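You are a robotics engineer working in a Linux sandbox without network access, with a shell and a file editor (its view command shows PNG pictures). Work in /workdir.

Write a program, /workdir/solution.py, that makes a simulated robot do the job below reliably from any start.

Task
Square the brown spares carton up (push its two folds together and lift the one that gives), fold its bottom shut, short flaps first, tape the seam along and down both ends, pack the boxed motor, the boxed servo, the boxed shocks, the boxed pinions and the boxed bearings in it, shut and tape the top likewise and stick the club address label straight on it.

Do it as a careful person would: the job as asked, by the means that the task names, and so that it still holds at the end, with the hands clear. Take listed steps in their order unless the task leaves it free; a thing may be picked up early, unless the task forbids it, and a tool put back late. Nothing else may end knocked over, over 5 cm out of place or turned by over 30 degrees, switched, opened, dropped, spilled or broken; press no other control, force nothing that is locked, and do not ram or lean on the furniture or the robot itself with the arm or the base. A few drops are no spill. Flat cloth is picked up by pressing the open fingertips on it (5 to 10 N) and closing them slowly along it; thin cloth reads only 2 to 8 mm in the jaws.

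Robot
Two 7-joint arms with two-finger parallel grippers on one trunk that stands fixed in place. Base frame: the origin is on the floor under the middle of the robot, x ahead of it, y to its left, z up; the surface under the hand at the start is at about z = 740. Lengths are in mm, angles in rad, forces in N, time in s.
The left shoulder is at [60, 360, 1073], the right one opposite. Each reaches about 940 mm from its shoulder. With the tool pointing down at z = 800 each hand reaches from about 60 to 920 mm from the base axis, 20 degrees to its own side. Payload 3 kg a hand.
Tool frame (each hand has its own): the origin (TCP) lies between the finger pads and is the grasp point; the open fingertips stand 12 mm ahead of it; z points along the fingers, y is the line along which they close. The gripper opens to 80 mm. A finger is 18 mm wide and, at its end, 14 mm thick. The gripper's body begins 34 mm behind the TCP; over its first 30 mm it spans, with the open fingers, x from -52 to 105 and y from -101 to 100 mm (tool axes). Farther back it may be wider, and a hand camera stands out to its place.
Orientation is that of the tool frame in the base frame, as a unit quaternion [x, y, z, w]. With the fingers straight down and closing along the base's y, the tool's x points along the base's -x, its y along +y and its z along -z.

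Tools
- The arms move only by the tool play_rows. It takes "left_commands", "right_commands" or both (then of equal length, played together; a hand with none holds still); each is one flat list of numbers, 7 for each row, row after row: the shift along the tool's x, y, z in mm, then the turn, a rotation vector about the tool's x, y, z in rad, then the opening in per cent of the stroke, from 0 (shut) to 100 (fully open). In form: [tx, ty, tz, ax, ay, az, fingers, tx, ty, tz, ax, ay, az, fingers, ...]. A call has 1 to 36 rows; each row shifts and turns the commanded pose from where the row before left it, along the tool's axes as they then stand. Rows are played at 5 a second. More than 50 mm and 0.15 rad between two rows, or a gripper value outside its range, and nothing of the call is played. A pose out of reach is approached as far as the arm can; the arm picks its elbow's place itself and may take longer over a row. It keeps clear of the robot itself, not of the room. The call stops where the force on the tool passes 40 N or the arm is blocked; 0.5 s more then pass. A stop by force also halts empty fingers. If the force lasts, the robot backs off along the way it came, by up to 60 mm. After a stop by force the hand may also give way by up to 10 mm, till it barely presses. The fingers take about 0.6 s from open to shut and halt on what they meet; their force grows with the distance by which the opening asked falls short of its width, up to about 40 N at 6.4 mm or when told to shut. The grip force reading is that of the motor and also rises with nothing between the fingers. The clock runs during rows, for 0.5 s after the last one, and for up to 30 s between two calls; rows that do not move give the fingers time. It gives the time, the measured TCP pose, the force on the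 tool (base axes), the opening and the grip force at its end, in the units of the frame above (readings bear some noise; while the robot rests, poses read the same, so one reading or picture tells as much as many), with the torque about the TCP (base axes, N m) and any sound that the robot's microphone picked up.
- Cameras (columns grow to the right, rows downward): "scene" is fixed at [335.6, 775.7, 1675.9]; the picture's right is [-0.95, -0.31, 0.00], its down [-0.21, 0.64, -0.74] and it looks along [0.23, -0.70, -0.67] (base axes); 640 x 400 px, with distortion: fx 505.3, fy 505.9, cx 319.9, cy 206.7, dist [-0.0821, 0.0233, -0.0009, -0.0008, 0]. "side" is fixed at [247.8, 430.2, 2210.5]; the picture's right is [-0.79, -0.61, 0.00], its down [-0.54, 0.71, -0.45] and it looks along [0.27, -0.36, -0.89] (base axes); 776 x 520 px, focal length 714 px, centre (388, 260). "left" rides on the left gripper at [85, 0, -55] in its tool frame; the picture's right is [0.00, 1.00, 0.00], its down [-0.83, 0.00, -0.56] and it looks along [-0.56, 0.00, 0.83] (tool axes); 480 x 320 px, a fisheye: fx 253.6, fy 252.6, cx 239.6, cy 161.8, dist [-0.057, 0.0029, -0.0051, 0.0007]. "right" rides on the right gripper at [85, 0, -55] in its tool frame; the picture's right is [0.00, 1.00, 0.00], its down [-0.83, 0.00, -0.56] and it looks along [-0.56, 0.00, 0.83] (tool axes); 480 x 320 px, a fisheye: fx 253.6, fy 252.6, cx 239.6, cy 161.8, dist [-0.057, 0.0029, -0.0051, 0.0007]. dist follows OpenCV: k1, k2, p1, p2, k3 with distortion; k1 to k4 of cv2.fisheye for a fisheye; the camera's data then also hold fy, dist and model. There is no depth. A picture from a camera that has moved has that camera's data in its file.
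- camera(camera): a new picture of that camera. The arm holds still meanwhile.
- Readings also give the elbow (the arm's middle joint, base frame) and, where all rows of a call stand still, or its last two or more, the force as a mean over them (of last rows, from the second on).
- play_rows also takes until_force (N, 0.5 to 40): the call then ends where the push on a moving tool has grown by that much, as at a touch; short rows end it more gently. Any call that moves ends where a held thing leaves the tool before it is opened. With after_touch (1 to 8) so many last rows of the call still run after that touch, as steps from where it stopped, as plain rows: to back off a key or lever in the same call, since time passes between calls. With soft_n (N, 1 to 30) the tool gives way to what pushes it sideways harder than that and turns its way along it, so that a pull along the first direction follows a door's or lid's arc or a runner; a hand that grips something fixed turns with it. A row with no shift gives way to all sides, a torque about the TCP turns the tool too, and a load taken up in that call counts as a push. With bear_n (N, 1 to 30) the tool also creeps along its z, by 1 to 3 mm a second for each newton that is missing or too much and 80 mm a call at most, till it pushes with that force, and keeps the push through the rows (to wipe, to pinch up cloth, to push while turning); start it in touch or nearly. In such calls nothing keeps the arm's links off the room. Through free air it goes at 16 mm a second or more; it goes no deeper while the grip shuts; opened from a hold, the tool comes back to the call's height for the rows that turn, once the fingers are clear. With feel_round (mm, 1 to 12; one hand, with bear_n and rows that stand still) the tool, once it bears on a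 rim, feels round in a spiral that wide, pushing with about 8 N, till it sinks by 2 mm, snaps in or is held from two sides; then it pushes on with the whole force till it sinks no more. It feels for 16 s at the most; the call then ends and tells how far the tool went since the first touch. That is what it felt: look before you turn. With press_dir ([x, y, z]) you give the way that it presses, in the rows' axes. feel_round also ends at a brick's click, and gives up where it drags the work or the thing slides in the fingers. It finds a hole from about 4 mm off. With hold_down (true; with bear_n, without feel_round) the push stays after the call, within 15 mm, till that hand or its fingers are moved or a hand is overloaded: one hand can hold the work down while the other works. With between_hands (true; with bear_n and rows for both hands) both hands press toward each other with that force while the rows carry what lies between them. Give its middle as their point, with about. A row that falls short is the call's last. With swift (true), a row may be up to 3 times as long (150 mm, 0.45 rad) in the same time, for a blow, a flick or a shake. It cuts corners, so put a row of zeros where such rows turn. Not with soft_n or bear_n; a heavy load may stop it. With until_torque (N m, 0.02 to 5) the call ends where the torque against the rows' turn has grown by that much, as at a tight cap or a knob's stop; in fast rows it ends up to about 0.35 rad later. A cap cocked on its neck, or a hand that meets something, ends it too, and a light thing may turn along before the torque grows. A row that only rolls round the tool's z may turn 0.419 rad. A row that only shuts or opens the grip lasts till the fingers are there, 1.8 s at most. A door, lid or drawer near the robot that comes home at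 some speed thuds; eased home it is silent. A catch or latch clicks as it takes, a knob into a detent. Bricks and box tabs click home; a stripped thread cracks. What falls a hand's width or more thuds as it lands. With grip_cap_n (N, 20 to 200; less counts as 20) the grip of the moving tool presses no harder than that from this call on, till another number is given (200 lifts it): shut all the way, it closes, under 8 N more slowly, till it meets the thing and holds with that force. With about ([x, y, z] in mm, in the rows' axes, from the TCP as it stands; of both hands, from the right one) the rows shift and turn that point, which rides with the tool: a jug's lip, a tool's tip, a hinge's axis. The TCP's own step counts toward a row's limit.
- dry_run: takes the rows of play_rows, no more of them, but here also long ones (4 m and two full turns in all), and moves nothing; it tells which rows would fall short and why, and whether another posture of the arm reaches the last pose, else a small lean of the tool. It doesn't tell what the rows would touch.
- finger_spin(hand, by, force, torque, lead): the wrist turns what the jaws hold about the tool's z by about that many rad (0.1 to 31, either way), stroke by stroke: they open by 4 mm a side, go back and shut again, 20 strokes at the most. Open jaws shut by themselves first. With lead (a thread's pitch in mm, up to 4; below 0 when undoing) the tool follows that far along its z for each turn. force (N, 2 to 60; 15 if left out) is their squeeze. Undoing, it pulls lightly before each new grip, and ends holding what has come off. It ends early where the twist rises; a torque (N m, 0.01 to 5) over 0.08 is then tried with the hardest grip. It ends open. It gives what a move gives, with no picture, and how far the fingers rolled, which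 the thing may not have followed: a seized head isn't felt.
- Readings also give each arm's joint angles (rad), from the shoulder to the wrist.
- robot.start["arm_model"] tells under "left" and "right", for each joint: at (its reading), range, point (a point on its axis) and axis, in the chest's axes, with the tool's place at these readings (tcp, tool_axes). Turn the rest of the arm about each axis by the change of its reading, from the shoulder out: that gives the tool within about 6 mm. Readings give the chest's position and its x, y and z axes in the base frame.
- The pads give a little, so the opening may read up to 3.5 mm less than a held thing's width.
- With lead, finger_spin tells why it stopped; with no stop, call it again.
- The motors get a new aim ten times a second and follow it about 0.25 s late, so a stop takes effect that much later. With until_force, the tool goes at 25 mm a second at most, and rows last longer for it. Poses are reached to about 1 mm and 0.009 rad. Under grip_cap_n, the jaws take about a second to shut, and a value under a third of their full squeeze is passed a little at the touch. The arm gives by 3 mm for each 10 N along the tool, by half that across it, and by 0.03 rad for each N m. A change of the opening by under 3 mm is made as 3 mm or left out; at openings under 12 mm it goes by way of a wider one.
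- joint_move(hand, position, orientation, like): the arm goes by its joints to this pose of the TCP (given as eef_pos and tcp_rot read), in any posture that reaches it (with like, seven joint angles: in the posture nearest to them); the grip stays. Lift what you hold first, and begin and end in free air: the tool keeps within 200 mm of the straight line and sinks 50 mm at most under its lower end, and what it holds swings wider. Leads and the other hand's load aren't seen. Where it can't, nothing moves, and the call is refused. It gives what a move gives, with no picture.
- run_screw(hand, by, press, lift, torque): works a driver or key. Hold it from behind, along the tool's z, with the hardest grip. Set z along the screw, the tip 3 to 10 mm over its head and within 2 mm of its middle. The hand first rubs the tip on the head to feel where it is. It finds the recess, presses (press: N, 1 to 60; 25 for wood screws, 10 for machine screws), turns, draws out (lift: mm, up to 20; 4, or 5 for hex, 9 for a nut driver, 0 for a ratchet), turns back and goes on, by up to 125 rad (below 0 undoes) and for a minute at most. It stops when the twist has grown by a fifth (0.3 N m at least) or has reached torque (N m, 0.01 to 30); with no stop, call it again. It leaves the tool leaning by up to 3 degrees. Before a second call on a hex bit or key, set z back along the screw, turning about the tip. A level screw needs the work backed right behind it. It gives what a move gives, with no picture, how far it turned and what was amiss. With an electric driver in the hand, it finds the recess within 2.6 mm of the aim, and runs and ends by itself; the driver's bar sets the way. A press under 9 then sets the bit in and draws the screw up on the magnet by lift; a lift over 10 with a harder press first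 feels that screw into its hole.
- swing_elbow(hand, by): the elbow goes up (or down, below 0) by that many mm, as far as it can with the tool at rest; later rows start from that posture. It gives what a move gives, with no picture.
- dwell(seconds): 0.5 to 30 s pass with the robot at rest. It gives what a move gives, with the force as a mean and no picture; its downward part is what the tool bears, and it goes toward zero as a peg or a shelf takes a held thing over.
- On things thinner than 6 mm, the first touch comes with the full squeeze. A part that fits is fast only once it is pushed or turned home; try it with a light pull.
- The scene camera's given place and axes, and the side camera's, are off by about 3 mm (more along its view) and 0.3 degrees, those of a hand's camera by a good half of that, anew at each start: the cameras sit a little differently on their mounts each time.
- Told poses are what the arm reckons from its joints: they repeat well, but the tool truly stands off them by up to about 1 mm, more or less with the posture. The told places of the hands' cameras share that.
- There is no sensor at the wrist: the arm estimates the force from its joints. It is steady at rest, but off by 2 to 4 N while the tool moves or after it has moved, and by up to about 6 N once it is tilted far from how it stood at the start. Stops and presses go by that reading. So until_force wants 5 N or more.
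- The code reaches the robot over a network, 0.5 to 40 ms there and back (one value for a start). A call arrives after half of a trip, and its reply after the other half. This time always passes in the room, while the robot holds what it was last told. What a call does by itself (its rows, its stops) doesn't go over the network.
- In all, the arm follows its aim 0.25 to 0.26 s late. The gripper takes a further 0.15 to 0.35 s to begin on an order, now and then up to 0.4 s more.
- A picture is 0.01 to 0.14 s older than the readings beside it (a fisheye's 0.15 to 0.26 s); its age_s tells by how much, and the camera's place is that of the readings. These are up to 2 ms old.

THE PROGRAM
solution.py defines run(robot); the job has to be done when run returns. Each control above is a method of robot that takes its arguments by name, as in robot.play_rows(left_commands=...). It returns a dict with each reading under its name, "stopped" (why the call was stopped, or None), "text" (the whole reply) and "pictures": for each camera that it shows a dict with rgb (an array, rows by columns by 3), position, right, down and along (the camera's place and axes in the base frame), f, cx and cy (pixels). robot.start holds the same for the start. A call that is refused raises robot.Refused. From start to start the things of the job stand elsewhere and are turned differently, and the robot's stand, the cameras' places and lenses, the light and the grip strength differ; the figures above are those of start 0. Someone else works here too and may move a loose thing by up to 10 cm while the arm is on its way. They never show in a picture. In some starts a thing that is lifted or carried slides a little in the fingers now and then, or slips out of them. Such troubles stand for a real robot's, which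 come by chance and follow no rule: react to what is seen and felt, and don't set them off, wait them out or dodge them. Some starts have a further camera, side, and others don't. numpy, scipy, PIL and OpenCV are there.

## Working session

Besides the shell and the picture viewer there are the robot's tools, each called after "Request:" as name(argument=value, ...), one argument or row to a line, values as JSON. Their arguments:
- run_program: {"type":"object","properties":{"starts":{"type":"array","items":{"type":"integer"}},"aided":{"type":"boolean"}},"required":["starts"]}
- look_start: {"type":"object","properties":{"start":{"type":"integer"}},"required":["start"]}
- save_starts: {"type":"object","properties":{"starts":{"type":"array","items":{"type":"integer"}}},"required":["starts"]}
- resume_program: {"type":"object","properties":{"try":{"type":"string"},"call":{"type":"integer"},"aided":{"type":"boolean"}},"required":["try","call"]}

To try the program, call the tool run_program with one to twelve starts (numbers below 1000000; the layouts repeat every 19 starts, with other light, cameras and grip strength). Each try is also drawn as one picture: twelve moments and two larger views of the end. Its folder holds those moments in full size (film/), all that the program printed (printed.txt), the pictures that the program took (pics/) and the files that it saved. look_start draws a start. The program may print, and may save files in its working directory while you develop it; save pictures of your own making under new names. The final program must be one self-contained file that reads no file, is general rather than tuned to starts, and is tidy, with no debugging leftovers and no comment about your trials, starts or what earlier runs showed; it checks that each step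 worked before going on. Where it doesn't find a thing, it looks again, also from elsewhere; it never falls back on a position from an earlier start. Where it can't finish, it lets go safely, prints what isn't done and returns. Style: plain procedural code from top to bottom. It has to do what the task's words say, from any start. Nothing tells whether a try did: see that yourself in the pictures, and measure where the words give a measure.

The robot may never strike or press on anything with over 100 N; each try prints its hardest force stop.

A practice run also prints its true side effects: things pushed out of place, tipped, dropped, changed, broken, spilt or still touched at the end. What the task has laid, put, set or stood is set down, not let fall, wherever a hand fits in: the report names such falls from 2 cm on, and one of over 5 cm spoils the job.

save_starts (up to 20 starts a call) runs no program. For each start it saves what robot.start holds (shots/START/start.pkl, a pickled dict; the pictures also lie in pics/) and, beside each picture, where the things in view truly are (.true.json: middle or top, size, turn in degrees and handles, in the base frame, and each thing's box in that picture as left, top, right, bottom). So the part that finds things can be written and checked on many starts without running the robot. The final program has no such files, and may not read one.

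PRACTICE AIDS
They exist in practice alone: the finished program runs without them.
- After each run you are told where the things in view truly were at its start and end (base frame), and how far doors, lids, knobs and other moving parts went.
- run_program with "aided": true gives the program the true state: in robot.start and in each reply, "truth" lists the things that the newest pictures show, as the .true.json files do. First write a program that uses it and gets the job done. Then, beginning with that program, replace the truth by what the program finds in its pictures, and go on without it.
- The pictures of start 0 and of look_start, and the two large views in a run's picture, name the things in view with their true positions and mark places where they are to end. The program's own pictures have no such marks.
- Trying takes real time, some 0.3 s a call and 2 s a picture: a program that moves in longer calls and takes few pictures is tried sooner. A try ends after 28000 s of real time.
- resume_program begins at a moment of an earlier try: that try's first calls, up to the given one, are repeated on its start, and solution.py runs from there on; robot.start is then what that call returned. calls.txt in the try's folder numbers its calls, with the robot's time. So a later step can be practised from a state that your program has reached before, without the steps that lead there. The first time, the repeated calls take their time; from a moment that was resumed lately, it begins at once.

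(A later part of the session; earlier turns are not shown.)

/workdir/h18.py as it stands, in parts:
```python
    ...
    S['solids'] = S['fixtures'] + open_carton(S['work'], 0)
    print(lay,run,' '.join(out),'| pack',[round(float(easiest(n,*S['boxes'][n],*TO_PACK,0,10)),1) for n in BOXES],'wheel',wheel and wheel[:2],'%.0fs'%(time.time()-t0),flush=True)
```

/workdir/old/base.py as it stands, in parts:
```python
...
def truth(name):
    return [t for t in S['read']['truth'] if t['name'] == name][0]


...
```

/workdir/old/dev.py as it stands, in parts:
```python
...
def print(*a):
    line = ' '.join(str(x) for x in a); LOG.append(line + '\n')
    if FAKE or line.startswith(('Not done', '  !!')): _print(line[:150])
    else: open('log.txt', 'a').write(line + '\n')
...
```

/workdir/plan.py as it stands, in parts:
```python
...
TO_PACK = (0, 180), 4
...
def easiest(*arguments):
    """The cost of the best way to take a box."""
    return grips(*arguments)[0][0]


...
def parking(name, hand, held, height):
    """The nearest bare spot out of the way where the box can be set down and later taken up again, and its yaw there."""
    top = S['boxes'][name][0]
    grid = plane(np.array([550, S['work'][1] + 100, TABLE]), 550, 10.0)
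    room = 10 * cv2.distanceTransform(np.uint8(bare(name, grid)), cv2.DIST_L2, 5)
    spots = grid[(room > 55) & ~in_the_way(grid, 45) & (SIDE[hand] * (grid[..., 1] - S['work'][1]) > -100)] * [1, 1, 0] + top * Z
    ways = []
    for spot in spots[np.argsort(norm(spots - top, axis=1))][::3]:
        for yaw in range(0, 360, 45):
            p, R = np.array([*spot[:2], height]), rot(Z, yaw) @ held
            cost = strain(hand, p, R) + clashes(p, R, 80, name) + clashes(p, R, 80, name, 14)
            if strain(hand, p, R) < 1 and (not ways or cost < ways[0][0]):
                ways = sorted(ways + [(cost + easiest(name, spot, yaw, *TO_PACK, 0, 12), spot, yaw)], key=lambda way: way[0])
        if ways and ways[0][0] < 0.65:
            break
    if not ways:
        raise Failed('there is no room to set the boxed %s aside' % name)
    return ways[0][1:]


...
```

```bash
cd /workdir && nproc && cat g1.py && (time (python h18.py 0 > /tmp/n0.txt & python h18.py 1 > /tmp/n1.txt; wait)) 2>&1 | grep real; cat /tmp/n0.txt /tmp/n1.txt | sort -n
```

```text
2
import pickle,glob,sys
exec(open('base.py').read()+open('see.py').read()+open('steps.py').read()+open('plan.py').read())
_develop=develop
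def develop(v,hand=None):
    S.setdefault('gains',{}); return _develop(v,hand or object())
def load(run,k):
    D=pickle.load(open('runs/%s/state%d.pkl'%(run,k),'rb'))
    for key in ('views','close','survey'):
        if key in D: D[key]=[develop(v) for v in D[key]]
    S.clear(); S.update(D); S.setdefault('tried',[]); return D
if __name__=='__main__':
  for run in sorted(glob.glob('runs/07[04]_*')):
    run=run[5:]; load(run,1); S['tried']=[]
    out=[]
    for name,(top,yaw) in S['boxes'].items():
        S['solids']=S['fixtures']; g=grips(name,top,yaw,*TO_PARK)
        S['solids']=S['fixtures']+open_carton(S['work'],0); e=easiest(name,top,yaw,*TO_PACK)
        if not g or g[0][0]>0.65: out.append('%s %s park %.1f %s tilt %d pack %.1f'%(name,np.round(top[:2]),g[0][0],g[0][1],np.degrees(np.arccos(-g[0][2][1][2,2])),e) if g else name+' none')
    print(run,int(run.split('start')[1])%19,'|'.join(out))
real	0m41.771s
0 092_start190 pi(460,228)c0 be(460,308)c0 se(450,398)c0 sh(440,508)c0 mo(390,268)c0 | pack [0.2, 0.2, 0.2, 0.2, 0.2] wheel [583.0, 415.0] 5s
1 099_start191 mo(460,167)c0 se(370,77)c0 pi(420,257)c0 sh(390,337)c0 be(400,427)c0 | pack [0.9, 0.2, 0.4, 0.2, 0.2] wheel None 4s
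2 099_start192 pi(440,284)c0 be(480,354)c0 mo(380,184)c0 sh(460,424)c0 se(440,514)c0 | pack [0.2, 0.2, 0.2, 0.2, 0.2] wheel None 4s
3 099_start193 mo(460,280)c0 be(490,380)c0 se(500,460)c0 sh(490,550)c0 pi(560,360)c1 | pack [0.2, 0.2, 0.2, 4.0, 0.9] wheel None 4s
4 099_start194 be(350,64)c0 pi(450,194)c0 shR(740,-315)c9 se(400,274)c0 mo(380,134)c0 | pack [0.2, 0.2, 9.3, 0.2, 6.6] wheel None 3s
5 099_start195 be(340,130)c0 se(410,260)c0 sh(450,330)c0 pi(390,400)c0 mo(350,210)c0 | pack [0.5, 0.2, 0.2, 0.4, 0.2] wheel None 3s
6 099_start196 se(440,217)c0 sh(470,307)c0 mo(390,287)c0 be(460,397)c0 pi(460,477)c0 | pack [0.2, 0.2, 0.2, 0.2, 0.2] wheel None 3s
7 099_start197 pi(350,65)c0 mo(430,175)c0 se(390,245)c0 beR(360,-344)c0 sh(420,345)c0 | pack [0.2, 0.2, 0.2, 0.2, 12.1] wheel None 5s
8 097_start198 pi(370,255)c0 sh(380,165)c0 mo(410,325)c0 se(420,425)c0 be(400,505)c0 | pack [0.2, 0.2, 0.2, 0.5, 0.2] wheel [533.0, 415.0] 4s
9 092_start199 sh(430,150)c0 mo(470,220)c0 be(470,310)c0 pi(380,300)c0 se(440,390)c0 | pack [0.2, 0.2, 0.2, 0.5, 0.2] wheel [583.0, 315.0] 4s
10 097_start200 pi(440,234)c0 sh(400,304)c0 mo(380,194)c0 se(390,424)c0 beR(350,-445)c25 | pack [0.2, 0.3, 0.2, 5.2, 25.6] wheel [533.0, 365.0] 3s
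11 097_start220 pi(400,190)c0 shR(720,-360)c2 se(410,270)c0 mo(460,140)c0 beR(410,-510)c5 | pack [0.2, 0.2, 2.3, 6.2, 4.6] wheel [533.0, 265.0] 6s
12 092_start202 pi(420,250)c0 be(430,340)c0 sh(390,400)c0 se(410,500)c0 mo(360,290)c3 | pack [4.0, 0.2, 0.4, 0.2, 0.2] wheel [533.0, 365.0] 4s
13 099_start203 be(460,310)c0 mo(540,380)c0 se(480,530)c0 pi(440,440)c3 sh(530,460)c7 | pack [2.2, 0.9, 2.2, 3.2, 0.2] wheel None 3s
14 092_start223 pi(400,90)c0 se(330,40)c0 be(440,170)c0 sh(400,230)c0 mo(340,140)c0 | pack [0.2, 0.2, 0.2, 10.2, 5.2] wheel [533.0, 315.0] 4s
15 099_start205 pi(410,310)c0 beR(390,-350)c4 mo(400,400)c0 sh(450,460)c0 se(400,530)c0 | pack [0.2, 0.2, 1.2, 0.2, 4.9] wheel None 4s
16 111_start225 be(400,390)c0 se(400,490)c0 sh(360,140)c0 mo(420,310)c0 pi(440,570)c0 | pack [0.2, 0.2, 0.9, 0.2, 0.2] wheel [533.0, 415.0] 7s
17 099_start207 pi(420,253)c0 mo(400,333)c0 se(390,423)c0 sh(400,523)c0 be(450,473)c6 | pack [0.2, 5.3, 0.2, 0.2, 11.2] wheel None 7s
18 111_start227 pi(460,270)c0 se(430,350)c0 sh(380,210)c0 mo(460,440)c0 be(470,530)c0 | pack [0.2, 0.2, 0.2, 5.2, 0.2] wheel [583.0, 415.0] 4s
```

```bash
cd /workdir && sed -i 's/\*TO_PACK,0,10)),1) for n in BOXES\]/*TO_PACK,0,0)),1) for n in BOXES]/' h18.py && (python h18.py 0 > /tmp/n0.txt & python h18.py 1 > /tmp/n1.txt; wait); cat /tmp/n0.txt /tmp/n1.txt | sort -n | cut -d'|' -f2 | cut -c1-45 > /tmp/new_cost.txt; cp plan.py plan_new.py; cp old/v107/plan.py plan.py; sed -i 's/\*TO_PACK,0,0)/*TO_PACK)/' h18.py; (python h18.py 0 > /tmp/b0.txt & python h18.py 1 > /tmp/b1.txt; wait); cp plan_new.py plan.py; cat /tmp/b0.txt /tmp/b1.txt | sort -n | cut -c1-170; cat -n /tmp/new_cost.txt
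```

```text
0 092_start190 pi(450,218)c0 be(470,298)c0 se(430,358)c0 sh(460,468)c0 mo(380,128)c0 | pack [0.2, 0.2, 0.2, 0.2, 0.2] wheel [583.0, 415.0] 5s
1 099_start191 mo(460,167)c0 se(370,77)c0 pi(410,267)c0 sh(400,377)c0 be(400,477)c0 | pack [0.2, 0.2, 0.2, 0.2, 0.2] wheel None 5s
2 099_start192 pi(450,274)c0 be(490,364)c0 mo(380,154)c0 sh(430,414)c0 se(460,484)c0 | pack [0.2, 0.2, 0.2, 0.2, 0.2] wheel None 4s
3 099_start193 mo(460,280)c0 be(490,370)c0 se(500,450)c0 sh(510,550)c0 pi(440,520)c4 | pack [0.2, 0.2, 0.2, 1.6, 0.2] wheel None 4s
4 099_start194 be(350,64)c0 pi(430,164)c0 shR(720,-315)c11 se(400,234)c0 mo(430,334)c0 | pack [0.2, 0.2, 0.3, 0.2, 0.2] wheel None 4s
5 099_start195 be(350,140)c0 se(410,260)c0 sh(420,350)c0 pi(390,440)c0 mo(440,490)c0 | pack [0.2, 0.2, 0.2, 0.2, 0.2] wheel None 4s
6 099_start196 se(430,217)c0 sh(460,307)c0 mo(380,307)c0 be(460,407)c0 pi(420,467)c0 | pack [0.6, 0.2, 0.2, 0.2, 0.2] wheel None 3s
7 099_start197 pi(350,65)c0 mo(420,165)c0 se(390,255)c0 beR(370,-334)c0 sh(410,345)c0 | pack [0.2, 0.2, 0.2, 0.2, 5.8] wheel None 5s
8 097_start198 pi(410,235)c0 sh(420,315)c0 mo(390,395)c0 se(370,145)c0 be(410,525)c0 | pack [0.4, 0.2, 0.2, 0.2, 0.2] wheel [533.0, 415.0] 5s
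9 092_start199 sh(380,120)c0 mo(500,160)c0 be(480,240)c0 pi(370,220)c0 se(480,320)c0 | pack [0.2, 0.2, 0.2, 0.2, 0.2] wheel [583.0, 315.0] 4s
10 097_start200 pi(400,204)c0 sh(410,284)c0 mo(440,374)c0 se(400,474)c0 beR(360,-435)c17 | pack [0.2, 0.2, 0.2, 0.2, 10.9] wheel [533.0, 365.0] 5s
11 097_start220 pi(440,150)c0 shR(720,-360)c2 se(370,200)c0 mo(380,90)c0 beR(390,-510)c5 | pack [0.2, 0.2, 0.3, 0.2, 1.9] wheel [533.0, 265.0] 6s
12 092_start202 pi(430,250)c0 be(360,210)c0 sh(390,320)c0 se(380,410)c0 mo(420,510)c0 | pack [0.2, 0.6, 0.4, 0.2, 0.3] wheel [533.0, 365.0] 4s
13 099_start203 be(460,310)c0 mo(470,390)c0 se(490,460)c0 pi(460,550)c0 sh(540,580)c4 | pack [0.2, 0.2, 1.3, 0.2, 0.2] wheel None 4s
14 092_start223 pi(420,110)c0 se(330,-40)c0 be(460,180)c0 sh(380,190)c0 mo(350,100)c0 | pack [0.2, 0.2, 0.2, 0.2, 0.2] wheel [533.0, 315.0] 4s
15 099_start205 pi(420,310)c0 beR(380,-340)c4 mo(410,410)c0 sh(450,480)c0 se(400,570)c0 | pack [0.2, 0.2, 0.2, 0.2, 0.6] wheel None 6s
16 111_start225 be(400,330)c0 se(420,400)c0 sh(380,150)c0 mo(420,500)c0 pi(400,580)c0 | pack [0.2, 0.2, 0.2, 0.2, 5.2] wheel [533.0, 415.0] 7s
17 099_start207 pi(420,253)c0 mo(410,333)c0 se(390,423)c0 sh(410,513)c0 be(340,203)c1 | pack [0.2, 0.3, 0.9, 0.2, 13.9] wheel None 8s
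18 111_start227 pi(460,270)c0 se(460,350)c0 sh(380,230)c0 mo(420,420)c0 be(440,510)c0 | pack [0.2, 0.2, 0.2, 0.2, 0.2] wheel [583.0, 415.0] 5s
     1	 pack [0.2, 0.2, 0.2, 0.2, 0.2] wheel [583.0,
     2	 pack [0.2, 0.2, 0.4, 0.2, 0.2] wheel None 4s
     3	 pack [0.2, 0.2, 0.2, 0.2, 0.2] wheel None 4s
     4	 pack [0.2, 0.2, 0.2, 6.2, 0.9] wheel None 4s
     5	 pack [0.2, 0.2, 3.3, 0.2, 6.6] wheel None 3s
     6	 pack [0.5, 0.2, 0.2, 0.4, 0.2] wheel None 3s
     7	 pack [0.2, 0.2, 0.2, 0.2, 0.2] wheel None 3s
     8	 pack [0.2, 0.2, 0.2, 0.2, 10.1] wheel None 5
     9	 pack [0.2, 0.2, 1.0, 0.5, 0.2] wheel [533.0,
    10	 pack [0.2, 0.2, 0.2, 0.5, 0.2] wheel [583.0,
    11	 pack [0.2, 0.3, 0.2, 5.2, 12.6] wheel [533.0
    12	 pack [0.2, 0.2, 0.3, 5.2, 2.6] wheel [533.0,
    13	 pack [2.0, 0.2, 0.4, 0.2, 0.2] wheel [533.0,
    14	 pack [3.9, 0.9, 1.2, 1.9, 0.2] wheel None 4s
    15	 pack [0.2, 0.2, 0.2, 10.2, 1.6] wheel [533.0
    16	 pack [0.2, 0.2, 0.2, 0.2, 0.4] wheel None 5s
    17	 pack [0.2, 0.2, 0.2, 0.2, 0.2] wheel [533.0,
    18	 pack [0.2, 5.3, 0.2, 0.2, 6.9] wheel None 7s
    19	 pack [0.2, 0.2, 0.2, 5.2, 0.2] wheel [583.0,
```

```bash
cd /workdir && python - <<'E'
s=open('plan_new.py').read()
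old="""                ways = sorted(ways + [(cost + easiest(name, spot, yaw, *TO_PACK, 0, 12), spot, yaw)], key=lambda way: way[0])
        if ways and ways[0][0] < 0.65:"""
new="""                cost += sum(easiest(name, spot, yaw, *TO_PACK, 0, spare) for spare in (0, 12))
                ways = sorted(ways + [(cost, spot, yaw)], key=lambda way: way[0])
        if ways and ways[0][0] < 1:"""
assert old in s
open('plan.py','w').write(s.replace(old,new).replace('room > 55','room > 53').replace('[::3]','[::2]'))
E
(python h18.py 0 > /tmp/n0.txt & python h18.py 1 > /tmp/n1.txt; wait); cat /tmp/n0.txt /tmp/n1.txt | sort -n | cut -c1-170
```

```text
0 092_start190 pi(460,228)c0 be(460,308)c0 se(440,378)c0 sh(450,508)c0 mo(390,258)c0 | pack [0.2, 0.2, 0.2, 0.2, 0.2] wheel [583.0, 415.0] 9s
1 099_start191 mo(460,167)c0 se(380,77)c0 pi(420,257)c0 sh(400,337)c0 be(390,427)c0 | pack [0.2, 0.2, 0.2, 0.2, 0.3] wheel None 7s
2 099_start192 pi(440,264)c0 be(500,334)c0 mo(380,184)c0 sh(430,344)c0 se(430,434)c0 | pack [0.2, 0.2, 0.2, 0.2, 0.2] wheel None 5s
3 099_start193 mo(460,280)c0 be(500,370)c0 se(480,440)c0 sh(520,530)c0 pi(450,560)c2 | pack [0.2, 0.2, 0.2, 0.9, 0.2] wheel None 6s
4 099_start194 be(360,74)c0 pi(430,174)c0 shR(760,-265)c10 se(430,264)c0 mo(440,364)c0 | pack [0.2, 0.2, 1.4, 0.2, 0.2] wheel None 6s
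5 099_start195 be(350,120)c0 se(410,260)c0 sh(450,360)c0 pi(410,440)c0 mo(430,520)c0 | pack [0.2, 0.2, 0.2, 0.2, 0.2] wheel None 6s
6 099_start196 se(440,227)c0 sh(490,337)c0 mo(420,317)c0 be(440,417)c0 pi(430,497)c0 | pack [0.2, 0.2, 0.2, 0.2, 0.2] wheel None 7s
7 099_start197 pi(380,85)c0 mo(420,185)c0 se(400,275)c0 beR(370,-334)c0 sh(410,365)c0 | pack [0.9, 0.2, 0.2, 0.2, 5.8] wheel None 10s
8 097_start198 pi(380,255)c0 sh(430,345)c0 mo(400,435)c0 se(420,525)c0 be(380,165)c0 | pack [0.2, 0.2, 0.2, 0.3, 2.9] wheel [533.0, 415.0] 11s
9 092_start199 sh(440,130)c0 mo(490,200)c0 be(390,190)c0 pi(500,290)c0 se(430,320)c0 | pack [0.2, 0.2, 0.2, 0.2, 0.2] wheel [583.0, 315.0] 5s
10 097_start200 pi(390,194)c0 sh(430,284)c0 mo(440,384)c0 se(390,484)c0 beR(360,-435)c17 | pack [0.2, 0.2, 0.2, 0.2, 10.9] wheel [533.0, 365.0] 7s
11 097_start220 pi(430,180)c0 shR(730,-350)c4 se(400,250)c0 mo(370,130)c0 beR(390,-510)c5 | pack [0.2, 0.2, 1.0, 5.2, 1.9] wheel [533.0, 265.0] 12s
12 092_start202 pi(430,250)c0 be(360,210)c0 sh(390,320)c0 se(430,400)c0 mo(420,510)c0 | pack [0.2, 0.2, 0.4, 0.2, 0.3] wheel [533.0, 365.0] 5s
13 099_start203 be(450,310)c0 mo(480,390)c0 se(470,480)c0 pi(480,580)c0 sh(530,530)c1 | pack [0.2, 10.2, 5.2, 0.2, 0.2] wheel None 6s
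14 092_start223 pi(420,110)c0 se(330,50)c0 be(460,180)c0 sh(390,190)c0 mo(440,270)c0 | pack [0.2, 0.2, 0.2, 0.2, 0.2] wheel [533.0, 315.0] 5s
15 099_start205 pi(430,310)c0 beR(390,-340)c2 mo(400,380)c0 sh(390,470)c0 se(430,540)c0 | pack [0.2, 0.2, 0.2, 0.2, 0.4] wheel None 7s
16 111_start225 be(390,380)c0 se(400,460)c0 sh(360,140)c0 mo(410,290)c0 pi(450,540)c0 | pack [0.2, 0.2, 0.2, 0.2, 0.4] wheel [533.0, 415.0] 11s
17 099_start207 pi(430,253)c0 mo(410,343)c0 se(450,413)c0 sh(390,503)c0 be(360,423)c3 | pack [0.2, 0.2, 0.2, 0.2, 2.0] wheel None 14s
18 111_start227 pi(460,270)c0 se(450,350)c0 sh(380,240)c0 mo(450,440)c0 be(450,530)c0 | pack [0.2, 0.2, 0.2, 0.2, 0.2] wheel [583.0, 415.0] 6s
```

```bash
cd /workdir && cat base.py see.py steps.py plan.py > solution.py && python -m py_compile solution.py && awk 'length>150{print FILENAME": "FNR": "length}' solution.py; mkdir -p old/v112 && cp base.py see.py steps.py plan.py solution.py old/v112/ && wc -l solution.py
```

```text
solution.py: 253: 151
solution.py: 486: 153
1572 solution.py
```

Request:
run_program(
  starts=[221,222,229,231,244,246],
)

```text
start 221: the program ran to its end; ended at 1123 s after 574 calls; force stops 0; side effects: boxed motor was let fall 2 cm into its place; boxed servo was let fall 3 cm into its place; boxed shocks was let fall 2 cm into its place; picture: runs/112_start221/film.png
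truly, at the start (base frame, mm): brown spares carton middle [681.0, -139.0, 742.0], turned -108.0 degrees; boxed motor middle [520.0, 135.0, 760.0], turned 173.0 degrees; brown spares carton inside top [638.0, -126.0, 814.0], turned -108.0 degrees; boxed servo middle [515.0, 45.0, 753.0], turned -65.0 degrees; boxed shocks middle [425.0, 120.0, 751.0], turned 14.0 degrees; boxed pinions middle [621.0, 33.0, 750.0], turned -18.0 degrees; boxed bearings middle [711.0, 80.0, 752.0], turned 127.0 degrees; club address label middle [825.0, 138.0, 815.0], turned -87.0 degrees; rear left buggy wheel middle [533.0, 365.0, 802.0], turned to -0.0 degrees (shut 0.0, open 360.0); long stick pack middle [578.0, 269.0, 752.0], turned 0.0 degrees; blue battery strap middle [598.0, 205.0, 747.0], turned 0.0 degrees; rear right buggy wheel middle [707.0, 365.0, 802.0], turned to -0.0 degrees (shut 0.0, open 360.0); silver buggy motor middle [712.0, 271.0, 758.0], turned 0.0 degrees; red finned motor clamp middle [732.0, 207.0, 757.0], turned -90.0 degrees; brown spares carton back bottom flap middle [556.0, -246.0, 751.0], turned to 0.0 degrees (shut 90.0, open 0.0); brown spares carton right bottom flap middle [551.0, -276.0, 744.0], turned to -0.0 degrees (shut 90.0, open 0.0)
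truly, at the end (base frame, mm): brown spares carton middle [553.0, -191.0, 792.0], turned 178.0 degrees; boxed motor middle [553.0, -156.0, 765.0], turned 89.0 degrees; brown spares carton inside top [556.0, -119.0, 748.0], turned 178.0 degrees; boxed servo middle [556.0, -102.0, 756.0], turned -92.0 degrees; boxed shocks middle [558.0, -101.0, 780.0], turned -92.0 degrees; boxed pinions middle [554.0, -156.0, 795.0], turned -1.0 degrees; boxed bearings middle [554.0, -105.0, 803.0], turned -2.0 degrees; club address label middle [551.0, -92.0, 845.0], turned -92.0 degrees; rear left buggy wheel middle [533.0, 365.0, 802.0], turned to -0.0 degrees (shut 0.0, open 360.0); brown spares carton back top flap middle [553.0, -83.0, 843.0], turned to 90.2 degrees (shut 90.0, open 0.0); red tape gun middle [619.0, -409.0, 769.0], turned 12.0 degrees; yellow capped oil middle [586.0, -582.0, 791.0], turned -90.0 degrees; long stick pack middle [578.0, 269.0, 752.0], turned 0.0 degrees; blue battery strap middle [598.0, 205.0, 747.0], turned 0.0 degrees; brown spares carton front top flap middle [555.0, -155.0, 843.0], turned to 90.2 degrees (shut 90.0, open 0.0); brown spares carton back wall middle [554.0, -47.0, 792.0], turned to 91.7 degrees (shut 90.0, open 0.0)
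truly, parts that move: rear left buggy wheel turns from 0 (shut) to 360 (open) degrees: -0 at the start, -0 to -0 on the way, -0 at the end; rear right buggy wheel turns from 0 (shut) to 360 (open) degrees: -0 at the start, -0 to -0 on the way, -0 at the end; brown spares carton back bottom flap turns from 90 (shut) to 0 (open) degrees: 0 at the start, -92.8 to 90.3 on the way, 90 at the end; brown spares carton right bottom flap turns from 90 (shut) to 0 (open) degrees: -0 at the start, -0 to 146.4 on the way, 89.7 at the end; brown spares carton left bottom flap turns from 90 (shut) to 0 (open) degrees: 0 at the start, 0 to 142.7 on the way, 89.7 at the end; brown spares carton left wall turns from 90 (shut) to 0 (open) degrees: 2 at the start, 2 to 133.8 on the way, 88.3 at the end; brown spares carton front bottom flap turns from 90 (shut) to 0 (open) degrees: 0 at the start, -93.1 to 90.4 on the way, 90 at the end; brown spares carton left top flap turns from 90 (shut) to 0 (open) degrees: 0 at the start, -85.3 to 153.6 on the way, 92.9 at the end

start 222: the program ran to its end; ended at 1530 s after 785 calls; force stops 0; side effects: boxed motor was let fall 2 cm into its place; boxed servo was let fall 3 cm into its place; boxed shocks was let fall 2 cm into its place; picture: runs/112_start222/film.png
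truly, at the start (base frame, mm): brown spares carton middle [617.0, 10.0, 742.0], turned -54.0 degrees; boxed motor middle [679.0, 224.0, 760.0], turned 166.0 degrees; brown spares carton inside top [581.0, -16.0, 813.0], turned -54.0 degrees; boxed servo middle [783.0, 115.0, 753.0], turned -28.0 degrees; boxed shocks middle [833.0, 206.0, 751.0], turned -139.0 degrees; boxed pinions middle [832.0, 33.0, 750.0], turned 174.0 degrees; boxed bearings middle [507.0, 161.0, 752.0], turned -79.0 degrees; club address label middle [931.0, 213.0, 815.0], turned -77.0 degrees; rear left buggy wheel middle [633.0, 465.0, 802.0], turned to -0.0 degrees (shut 0.0, open 360.0); long stick pack middle [678.0, 369.0, 752.0], turned 0.0 degrees; blue battery strap middle [698.0, 305.0, 747.0], turned 0.0 degrees; brown spares carton left bottom flap middle [533.0, -14.0, 748.0], turned to 0.0 degrees (shut 90.0, open 0.0); brown spares carton front bottom flap middle [547.0, -41.0, 742.0], turned to 0.0 degrees (shut 90.0, open 0.0); brown spares carton back bottom flap middle [629.0, -154.0, 751.0], turned to 0.0 degrees (shut 90.0, open 0.0); brown spares carton left wall middle [600.0, 34.0, 748.0], turned to 2.0 degrees (shut 90.0, open 0.0); brown spares carton back wall middle [699.0, -104.0, 751.0], turned to 178.0 degrees (shut 90.0, open 0.0)
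truly, at the end (base frame, mm): brown spares carton middle [548.0, -146.0, 792.0], turned 176.0 degrees; boxed motor middle [547.0, -116.0, 765.0], turned 88.0 degrees; brown spares carton inside top [553.0, -75.0, 748.0], turned 176.0 degrees; boxed servo middle [549.0, -60.0, 756.0], turned -94.0 degrees; boxed shocks middle [549.0, -58.0, 780.0], turned -93.0 degrees; boxed pinions middle [550.0, -117.0, 795.0], turned -3.0 degrees; boxed bearings middle [550.0, -63.0, 803.0], turned -3.0 degrees; club address label middle [548.0, -49.0, 845.0], turned -93.0 degrees; brown spares carton front top flap middle [550.0, -111.0, 843.0], turned to 90.3 degrees (shut 90.0, open 0.0); orange towel middle [457.0, -509.0, 760.0], its own corners [[472.0, -516.0, 743.0], [547.0, -444.0, 743.0], [494.0, -435.0, 775.0], [480.0, -663.0, 759.0]], 29% lying open; brown spares carton back top flap middle [549.0, -38.0, 843.0], turned to 90.3 degrees (shut 90.0, open 0.0); brown spares carton back wall middle [552.0, -3.0, 792.0], turned to 92.4 degrees (shut 90.0, open 0.0); brown spares carton right top flap middle [484.0, -69.0, 839.0], turned to 90.6 degrees (shut 90.0, open 0.0); yellow capped oil middle [686.0, -482.0, 791.0], turned -90.0 degrees; brown spares carton left top flap middle [616.0, -80.0, 839.0], turned to 90.8 degrees (shut 90.0, open 0.0); rear left buggy wheel middle [633.0, 465.0, 802.0], turned to -0.0 degrees (shut 0.0, open 360.0)
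truly, parts that move: rear left buggy wheel turns from 0 (shut) to 360 (open) degrees: -0 at the start, -0 to -0 on the way, -0 at the end; brown spares carton left bottom flap turns from 90 (shut) to 0 (open) degrees: 0 at the start, 0 to 146.9 on the way, 89.7 at the end; brown spares carton front bottom flap turns from 90 (shut) to 0 (open) degrees: 0 at the start, -94.4 to 90.4 on the way, 90 at the end; brown spares carton back bottom flap turns from 90 (shut) to 0 (open) degrees: 0 at the start, -93.6 to 90.3 on the way, 90 at the end; brown spares carton left wall turns from 90 (shut) to 0 (open) degrees: 2 at the start, 2 to 134.2 on the way, 87.6 at the end; brown spares carton back wall turns from 90 (shut) to 0 (open) degrees: 178 at the start, 45.8 to 178 on the way, 92.4 at the end; brown spares carton back top flap turns from 90 (shut) to 0 (open) degrees: 0 at the start, -120.2 to 90.4 on the way, 90.3 at the end; brown spares carton front top flap turns from 90 (shut) to 0 (open) degrees: 0 at the start, -123.3 to 90.4 on the way, 90.3 at the end

start 229: the program ran to its end; ended at 1250 s after 636 calls; force stops 0; side effects: boxed motor was let fall 2 cm into its place; boxed servo was let fall 4 cm into its place; picture: runs/112_start229/film.png
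truly, at the start (base frame, mm): brown spares carton middle [635.0, -105.0, 742.0], turned -107.0 degrees; boxed motor middle [542.0, 87.0, 760.0], turned 178.0 degrees; brown spares carton inside top [593.0, -91.0, 813.0], turned -107.0 degrees; boxed servo middle [447.0, -71.0, 753.0], turned 19.0 degrees; boxed shocks middle [624.0, 132.0, 751.0], turned -9.0 degrees; boxed pinions middle [626.0, 52.0, 750.0], turned -87.0 degrees; boxed bearings middle [703.0, 95.0, 752.0], turned 158.0 degrees; club address label middle [821.0, 106.0, 815.0], turned -69.0 degrees; rear left buggy wheel middle [533.0, 365.0, 802.0], turned to -0.0 degrees (shut 0.0, open 360.0); long stick pack middle [578.0, 269.0, 752.0], turned 0.0 degrees; blue battery strap middle [598.0, 205.0, 747.0], turned 0.0 degrees; rear right buggy wheel middle [707.0, 365.0, 802.0], turned to -0.0 degrees (shut 0.0, open 360.0); brown spares carton back wall middle [594.0, -238.0, 751.0], turned to 178.0 degrees (shut 90.0, open 0.0); silver buggy motor middle [712.0, 271.0, 758.0], turned 0.0 degrees; brown spares carton right wall middle [585.0, -267.0, 744.0], turned to 2.0 degrees (shut 90.0, open 0.0); brown spares carton back top flap middle [676.0, -264.0, 751.0], turned to 0.0 degrees (shut 90.0, open 0.0)
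truly, at the end (base frame, mm): brown spares carton middle [557.0, -193.0, 792.0], turned 177.0 degrees; boxed motor middle [558.0, -157.0, 767.0], turned -94.0 degrees; brown spares carton inside top [561.0, -122.0, 748.0], turned 177.0 degrees; boxed servo middle [560.0, -104.0, 756.0], turned 86.0 degrees; boxed shocks middle [559.0, -103.0, 780.0], turned -95.0 degrees; boxed pinions middle [558.0, -159.0, 797.0], turned -4.0 degrees; boxed bearings middle [559.0, -104.0, 803.0], turned -4.0 degrees; club address label middle [561.0, -90.0, 845.0], turned -93.0 degrees; rear left buggy wheel middle [533.0, 365.0, 802.0], turned to -0.0 degrees (shut 0.0, open 360.0); brown spares carton back top flap middle [558.0, -85.0, 843.0], turned to 90.3 degrees (shut 90.0, open 0.0); long stick pack middle [578.0, 269.0, 752.0], turned 0.0 degrees; blue battery strap middle [598.0, 205.0, 747.0], turned 0.0 degrees; brown spares carton front top flap middle [559.0, -158.0, 843.0], turned to 90.2 degrees (shut 90.0, open 0.0); yellow capped oil middle [586.0, -582.0, 791.0], turned -90.0 degrees; brown spares carton back wall middle [560.0, -50.0, 792.0], turned to 91.9 degrees (shut 90.0, open 0.0); brown spares carton right top flap middle [492.0, -117.0, 839.0], turned to 89.9 degrees (shut 90.0, open 0.0)
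truly, parts that move: rear left buggy wheel turns from 0 (shut) to 360 (open) degrees: -0 at the start, -0 to -0 on the way, -0 at the end; rear right buggy wheel turns from 0 (shut) to 360 (open) degrees: -0 at the start, -0 to -0 on the way, -0 at the end; brown spares carton back wall turns from 90 (shut) to 0 (open) degrees: 178 at the start, 46.2 to 178 on the way, 91.9 at the end; brown spares carton right wall turns from 90 (shut) to 0 (open) degrees: 2 at the start, 2 to 133.8 on the way, 88.1 at the end; brown spares carton back top flap turns from 90 (shut) to 0 (open) degrees: 0 at the start, -120.1 to 90.4 on the way, 90.3 at the end; brown spares carton back bottom flap turns from 90 (shut) to 0 (open) degrees: 0 at the start, -92.1 to 90.3 on the way, 90 at the end; brown spares carton left wall turns from 90 (shut) to 0 (open) degrees: 2 at the start, 2 to 97.5 on the way, 88.1 at the end; brown spares carton left top flap turns from 90 (shut) to 0 (open) degrees: 0 at the start, -84.9 to 147.3 on the way, 89.9 at the end

start 231: the program ran to its end; ended at 1134 s after 585 calls; force stops 0; side effects: boxed motor was let fall 2 cm into its place; boxed servo was let fall 3 cm into its place; picture: runs/112_start231/film.png
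truly, at the start (base frame, mm): brown spares carton middle [704.0, -38.0, 742.0], turned -72.0 degrees; boxed motor middle [558.0, 110.0, 760.0], turned -130.0 degrees; brown spares carton inside top [662.0, -51.0, 813.0], turned -72.0 degrees; boxed servo middle [643.0, 198.0, 753.0], turned -155.0 degrees; boxed shocks middle [727.0, 207.0, 751.0], turned -70.0 degrees; boxed pinions middle [810.0, 233.0, 750.0], turned -41.0 degrees; boxed bearings middle [758.0, 112.0, 752.0], turned 106.0 degrees; club address label middle [931.0, 237.0, 815.0], turned -117.0 degrees; brown spares carton back bottom flap middle [665.0, -197.0, 751.0], turned to 0.0 degrees (shut 90.0, open 0.0); brown spares carton back wall middle [747.0, -171.0, 751.0], turned to 178.0 degrees (shut 90.0, open 0.0); red tape gun middle [774.0, -338.0, 769.0], turned 9.0 degrees; yellow capped oil middle [686.0, -482.0, 791.0], turned -90.0 degrees; brown spares carton front bottom flap middle [622.0, -64.0, 742.0], turned to 0.0 degrees (shut 90.0, open 0.0); rear left buggy wheel middle [633.0, 465.0, 802.0], turned to -0.0 degrees (shut 0.0, open 360.0); brown spares carton left bottom flap middle [616.0, -34.0, 748.0], turned to 0.0 degrees (shut 90.0, open 0.0); long stick pack middle [678.0, 369.0, 752.0], turned 0.0 degrees
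truly, at the end (base frame, mm): brown spares carton middle [560.0, -139.0, 792.0], turned 175.0 degrees; boxed motor middle [561.0, -105.0, 765.0], turned -94.0 degrees; brown spares carton inside top [566.0, -67.0, 748.0], turned 175.0 degrees; boxed servo middle [564.0, -49.0, 756.0], turned -94.0 degrees; boxed shocks middle [562.0, -48.0, 780.0], turned -94.0 degrees; boxed pinions middle [559.0, -107.0, 795.0], turned 176.0 degrees; boxed bearings middle [562.0, -50.0, 803.0], turned 176.0 degrees; club address label middle [562.0, -39.0, 845.0], turned -95.0 degrees; brown spares carton back top flap middle [562.0, -31.0, 843.0], turned to 90.3 degrees (shut 90.0, open 0.0); orange towel middle [457.0, -509.0, 760.0], its own corners [[472.0, -517.0, 743.0], [547.0, -444.0, 743.0], [494.0, -435.0, 775.0], [480.0, -663.0, 759.0]], 29% lying open; brown spares carton front top flap middle [563.0, -103.0, 843.0], turned to 90.3 degrees (shut 90.0, open 0.0); brown spares carton back wall middle [565.0, 5.0, 792.0], turned to 92.7 degrees (shut 90.0, open 0.0); brown spares carton right top flap middle [497.0, -60.0, 837.0], turned to 93.3 degrees (shut 90.0, open 0.0); yellow capped oil middle [686.0, -482.0, 791.0], turned -90.0 degrees; rear left buggy wheel middle [633.0, 465.0, 802.0], turned to -0.0 degrees (shut 0.0, open 360.0); brown spares carton right wall middle [461.0, -59.0, 792.0], turned to 87.3 degrees (shut 90.0, open 0.0)
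truly, parts that move: brown spares carton back bottom flap turns from 90 (shut) to 0 (open) degrees: 0 at the start, -92.7 to 90.3 on the way, 90 at the end; brown spares carton back wall turns from 90 (shut) to 0 (open) degrees: 178 at the start, 46.4 to 178 on the way, 92.7 at the end; brown spares carton front bottom flap turns from 90 (shut) to 0 (open) degrees: 0 at the start, -93.9 to 90.3 on the way, 90 at the end; rear left buggy wheel turns from 0 (shut) to 360 (open) degrees: -0 at the start, -0 to -0 on the way, -0 at the end; brown spares carton left bottom flap turns from 90 (shut) to 0 (open) degrees: 0 at the start, 0 to 144.5 on the way, 89.7 at the end; brown spares carton left wall turns from 90 (shut) to 0 (open) degrees: 2 at the start, 2 to 133.6 on the way, 87.3 at the end; brown spares carton left top flap turns from 90 (shut) to 0 (open) degrees: 0 at the start, -83.1 to 143.9 on the way, 90 at the end; brown spares carton back top flap turns from 90 (shut) to 0 (open) degrees: 0 at the start, -120.2 to 90.4 on the way, 90.3 at the end

start 244: the program ran to its end; ended at 1081 s after 559 calls; force stops 0; side effects: boxed servo was let fall 3 cm into its place; boxed shocks was let fall 2 cm into its place; picture: runs/112_start244/film.png
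truly, at the start (base frame, mm): brown spares carton middle [601.0, -69.0, 742.0], turned -77.0 degrees; boxed motor middle [566.0, 166.0, 760.0], turned -83.0 degrees; brown spares carton inside top [557.0, -78.0, 813.0], turned -77.0 degrees; boxed servo middle [479.0, 73.0, 753.0], turned 162.0 degrees; boxed shocks middle [440.0, 202.0, 751.0], turned -61.0 degrees; boxed pinions middle [582.0, 81.0, 750.0], turned -78.0 degrees; boxed bearings middle [648.0, 80.0, 752.0], turned 15.0 degrees; club address label middle [807.0, 199.0, 815.0], turned -101.0 degrees; brown spares carton back wall middle [631.0, -205.0, 751.0], turned to 178.0 degrees (shut 90.0, open 0.0); brown spares carton right wall middle [638.0, -235.0, 744.0], turned to 2.0 degrees (shut 90.0, open 0.0); brown spares carton back top flap middle [716.0, -186.0, 751.0], turned to 0.0 degrees (shut 90.0, open 0.0); brown spares carton back bottom flap middle [547.0, -224.0, 751.0], turned to 0.0 degrees (shut 90.0, open 0.0); brown spares carton right bottom flap middle [557.0, -253.0, 744.0], turned to -0.0 degrees (shut 90.0, open 0.0); red tape gun middle [669.0, -383.0, 769.0], turned 10.0 degrees; brown spares carton front top flap middle [685.0, -50.0, 742.0], turned to 0.0 degrees (shut 90.0, open 0.0); brown spares carton left wall middle [594.0, -39.0, 748.0], turned to 2.0 degrees (shut 90.0, open 0.0)
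truly, at the end (base frame, mm): brown spares carton middle [558.0, -139.0, 792.0], turned 177.0 degrees; boxed motor middle [559.0, -106.0, 765.0], turned -94.0 degrees; brown spares carton inside top [562.0, -68.0, 748.0], turned 177.0 degrees; boxed servo middle [560.0, -51.0, 756.0], turned 86.0 degrees; boxed shocks middle [559.0, -50.0, 780.0], turned 86.0 degrees; boxed pinions middle [559.0, -103.0, 795.0], turned -3.0 degrees; boxed bearings middle [560.0, -52.0, 803.0], turned -3.0 degrees; club address label middle [567.0, -40.0, 845.0], turned -93.0 degrees; rear left buggy wheel middle [533.0, 415.0, 802.0], turned to -0.0 degrees (shut 0.0, open 360.0); brown spares carton back top flap middle [560.0, -31.0, 843.0], turned to 90.3 degrees (shut 90.0, open 0.0); long stick pack middle [578.0, 319.0, 752.0], turned 0.0 degrees; blue battery strap middle [598.0, 255.0, 747.0], turned 0.0 degrees; brown spares carton front top flap middle [560.0, -104.0, 843.0], turned to 90.3 degrees (shut 90.0, open 0.0); yellow capped oil middle [586.0, -532.0, 791.0], turned -90.0 degrees; brown spares carton back wall middle [562.0, 4.0, 792.0], turned to 92.0 degrees (shut 90.0, open 0.0); brown spares carton right top flap middle [494.0, -63.0, 839.0], turned to 90.0 degrees (shut 90.0, open 0.0)
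truly, parts that move: brown spares carton back wall turns from 90 (shut) to 0 (open) degrees: 178 at the start, 46 to 178 on the way, 92 at the end; brown spares carton right wall turns from 90 (shut) to 0 (open) degrees: 2 at the start, 2 to 134 on the way, 88 at the end; brown spares carton back top flap turns from 90 (shut) to 0 (open) degrees: 0 at the start, -121.2 to 90.3 on the way, 90.3 at the end; brown spares carton back bottom flap turns from 90 (shut) to 0 (open) degrees: 0 at the start, -92.6 to 90.4 on the way, 90 at the end; brown spares carton right bottom flap turns from 90 (shut) to 0 (open) degrees: -0 at the start, -0 to 146.7 on the way, 89.7 at the end; brown spares carton front top flap turns from 90 (shut) to 0 (open) degrees: 0 at the start, -120.7 to 90.4 on the way, 90.3 at the end; brown spares carton left wall turns from 90 (shut) to 0 (open) degrees: 2 at the start, 2 to 97.4 on the way, 88 at the end; rear left buggy wheel turns from 0 (shut) to 360 (open) degrees: -0 at the start, -0 to -0 on the way, -0 at the end

start 246: the program ran to its end; ended at 1335 s after 710 calls; force stops 0; side effects: boxed servo was let fall 3 cm into its place; picture: runs/112_start246/film.png
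truly, at the start (base frame, mm): boxed motor middle [468.0, 131.0, 760.0], turned 0.0 degrees; brown spares carton inside top [603.0, -23.0, 813.0], turned -163.0 degrees; boxed servo middle [573.0, 121.0, 753.0], turned -104.0 degrees; boxed shocks middle [772.0, 62.0, 751.0], turned -119.0 degrees; boxed pinions middle [649.0, 137.0, 750.0], turned 96.0 degrees; boxed bearings middle [832.0, -40.0, 752.0], turned 56.0 degrees; club address label middle [871.0, 142.0, 815.0], turned -91.0 degrees; rear left buggy wheel middle [583.0, 415.0, 802.0], turned to -0.0 degrees (shut 0.0, open 360.0); brown spares carton left top flap middle [668.0, -136.0, 748.0], turned to 0.0 degrees (shut 90.0, open 0.0); brown spares carton front top flap middle [641.0, -149.0, 742.0], turned to 0.0 degrees (shut 90.0, open 0.0); red tape gun middle [713.0, -347.0, 769.0], turned 3.0 degrees; long stick pack middle [628.0, 319.0, 752.0], turned 0.0 degrees; brown spares carton back top flap middle [507.0, -189.0, 751.0], turned to 0.0 degrees (shut 90.0, open 0.0); brown spares carton left wall middle [645.0, -57.0, 748.0], turned to 2.0 degrees (shut 90.0, open 0.0); blue battery strap middle [648.0, 255.0, 747.0], turned 0.0 degrees; brown spares carton right top flap middle [477.0, -194.0, 744.0], turned to -0.0 degrees (shut 90.0, open 0.0)
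truly, at the end (base frame, mm): brown spares carton middle [559.0, -137.0, 792.0], turned -180.0 degrees; boxed motor middle [558.0, -103.0, 765.0], turned 91.0 degrees; brown spares carton inside top [559.0, -65.0, 748.0], turned -180.0 degrees; boxed servo middle [559.0, -50.0, 756.0], turned 89.0 degrees; boxed shocks middle [559.0, -50.0, 780.0], turned -89.0 degrees; boxed pinions middle [557.0, -103.0, 795.0], turned -179.0 degrees; boxed bearings middle [560.0, -47.0, 803.0], turned -179.0 degrees; club address label middle [560.0, -37.0, 845.0], turned -90.0 degrees; brown spares carton back top flap middle [557.0, -29.0, 843.0], turned to 90.3 degrees (shut 90.0, open 0.0); rear left buggy wheel middle [583.0, 415.0, 802.0], turned to -0.0 degrees (shut 0.0, open 360.0); brown spares carton front top flap middle [559.0, -101.0, 843.0], turned to 90.3 degrees (shut 90.0, open 0.0); brown spares carton back wall middle [557.0, 7.0, 792.0], turned to 90.9 degrees (shut 90.0, open 0.0); brown spares carton right top flap middle [492.0, -65.0, 839.0], turned to 90.0 degrees (shut 90.0, open 0.0); long stick pack middle [628.0, 319.0, 752.0], turned 0.0 degrees; blue battery strap middle [648.0, 255.0, 747.0], turned 0.0 degrees; yellow capped oil middle [636.0, -532.0, 791.0], turned -90.0 degrees
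truly, parts that move: rear left buggy wheel turns from 0 (shut) to 360 (open) degrees: -0 at the start, -0 to -0 on the way, -0 at the end; brown spares carton left top flap turns from 90 (shut) to 0 (open) degrees: 0 at the start, -84.4 to 147.7 on the way, 90 at the end; brown spares carton front top flap turns from 90 (shut) to 0 (open) degrees: 0 at the start, -117.3 to 90.4 on the way, 90.3 at the end; brown spares carton back top flap turns from 90 (shut) to 0 (open) degrees: 0 at the start, -124.5 to 90.4 on the way, 90.3 at the end; brown spares carton left wall turns from 90 (shut) to 0 (open) degrees: 2 at the start, 2 to 133.6 on the way, 89.1 at the end; brown spares carton right top flap turns from 90 (shut) to 0 (open) degrees: -0 at the start, -85.7 to 147.1 on the way, 90 at the end; brown spares carton left bottom flap turns from 90 (shut) to 0 (open) degrees: 0 at the start, 0 to 143.4 on the way, 89.7 at the end; brown spares carton back wall turns from 90 (shut) to 0 (open) degrees: 178 at the start, 46.4 to 178 on the way, 90.9 at the end
```

```bash
cd /workdir; for r in runs/112_*; do echo "== $r"; cat $r/printed.txt; done; ls runs/112_start221 runs/112_start221/film; python - <<'E'
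from PIL import Image
print(Image.open('/workdir/runs/112_start221/film.png').size)
E
```

```text
== runs/112_start221
== runs/112_start222
== runs/112_start229
== runs/112_start231
== runs/112_start244
== runs/112_start246
runs/112_start221:
calls.txt
film
film.png
pics
printed.txt
solution.py

runs/112_start221/film:
00_0s.png
01_57s.png
02_100s.png
03_127s.png
04_185s.png
05_237s.png
06_362s.png
07_454s.png
08_635s.png
09_793s.png
10_1042s.png
11_1123s.png
(1280, 1000)
```

View /workdir/runs/112_start222/film.png

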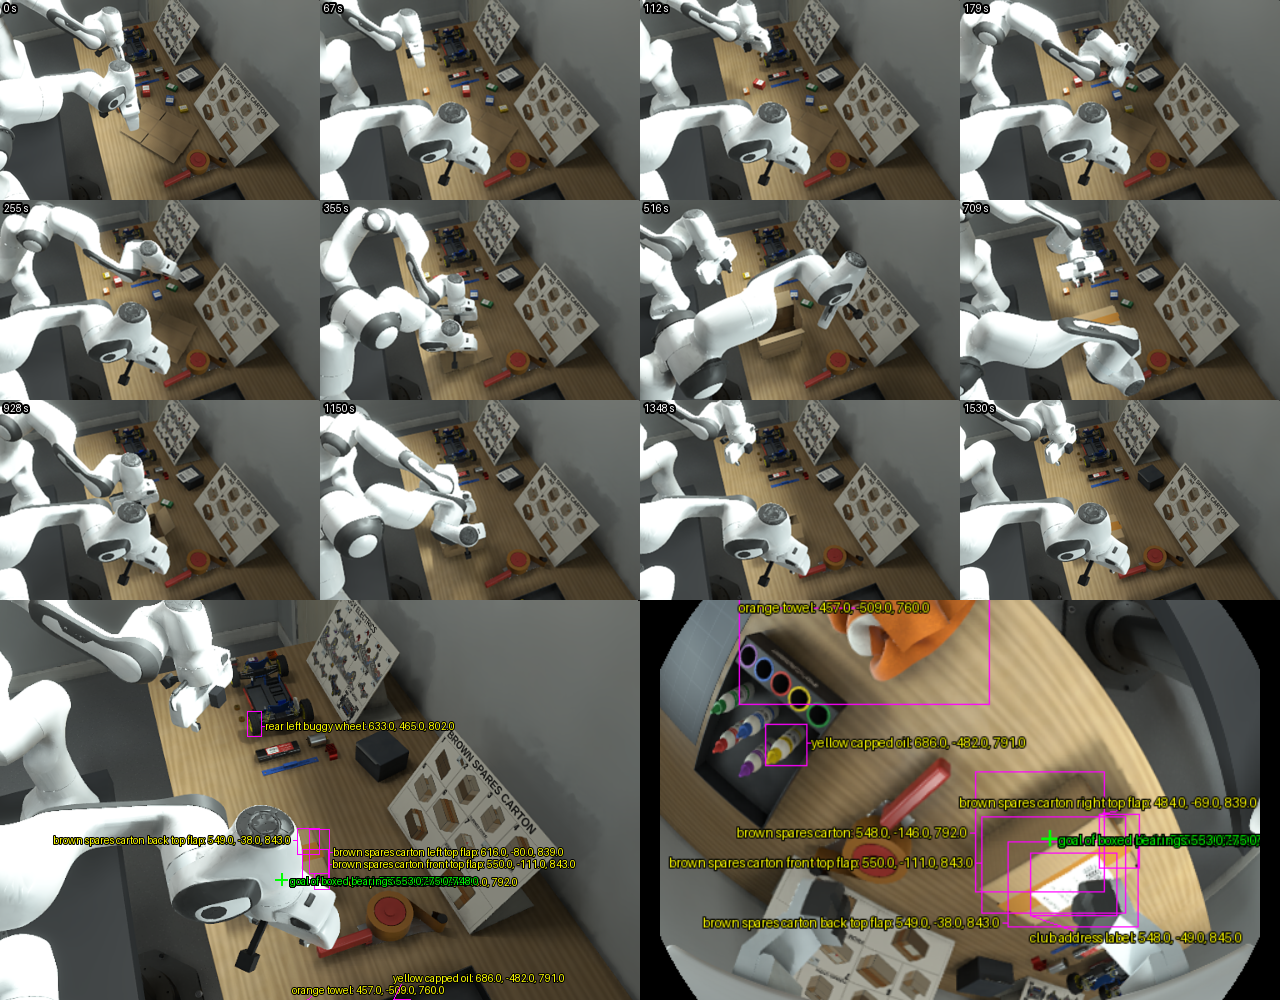

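```bash
cd /workdir && cat > endpics.py <<'E'
import sys,glob,cv2,numpy as np
rows=[]
for r in sorted(glob.glob('runs/%s_*'%sys.argv[1])):
    ps=sorted(glob.glob(r+'/pics/*.png'))[-2:]
    ims=[cv2.imread(p) for p in ps]
    ims=[cv2.resize(i[40:300,90:390],None,fx=1.3,fy=1.3,interpolation=cv2.INTER_CUBIC) for i in ims]
    im=np.hstack(ims); cv2.putText(im,r[5:],(5,18),0,0.6,(0,255,255),2); rows.append(im)
while len(rows)%2: rows.append(rows[0]*0)
cv2.imwrite('v/end_%s.png'%sys.argv[1],np.vstack([np.hstack(rows[i:i+2]) for i in range(0,len(rows),2)]))
E
python endpics.py 112
```

```text
(no output)
```

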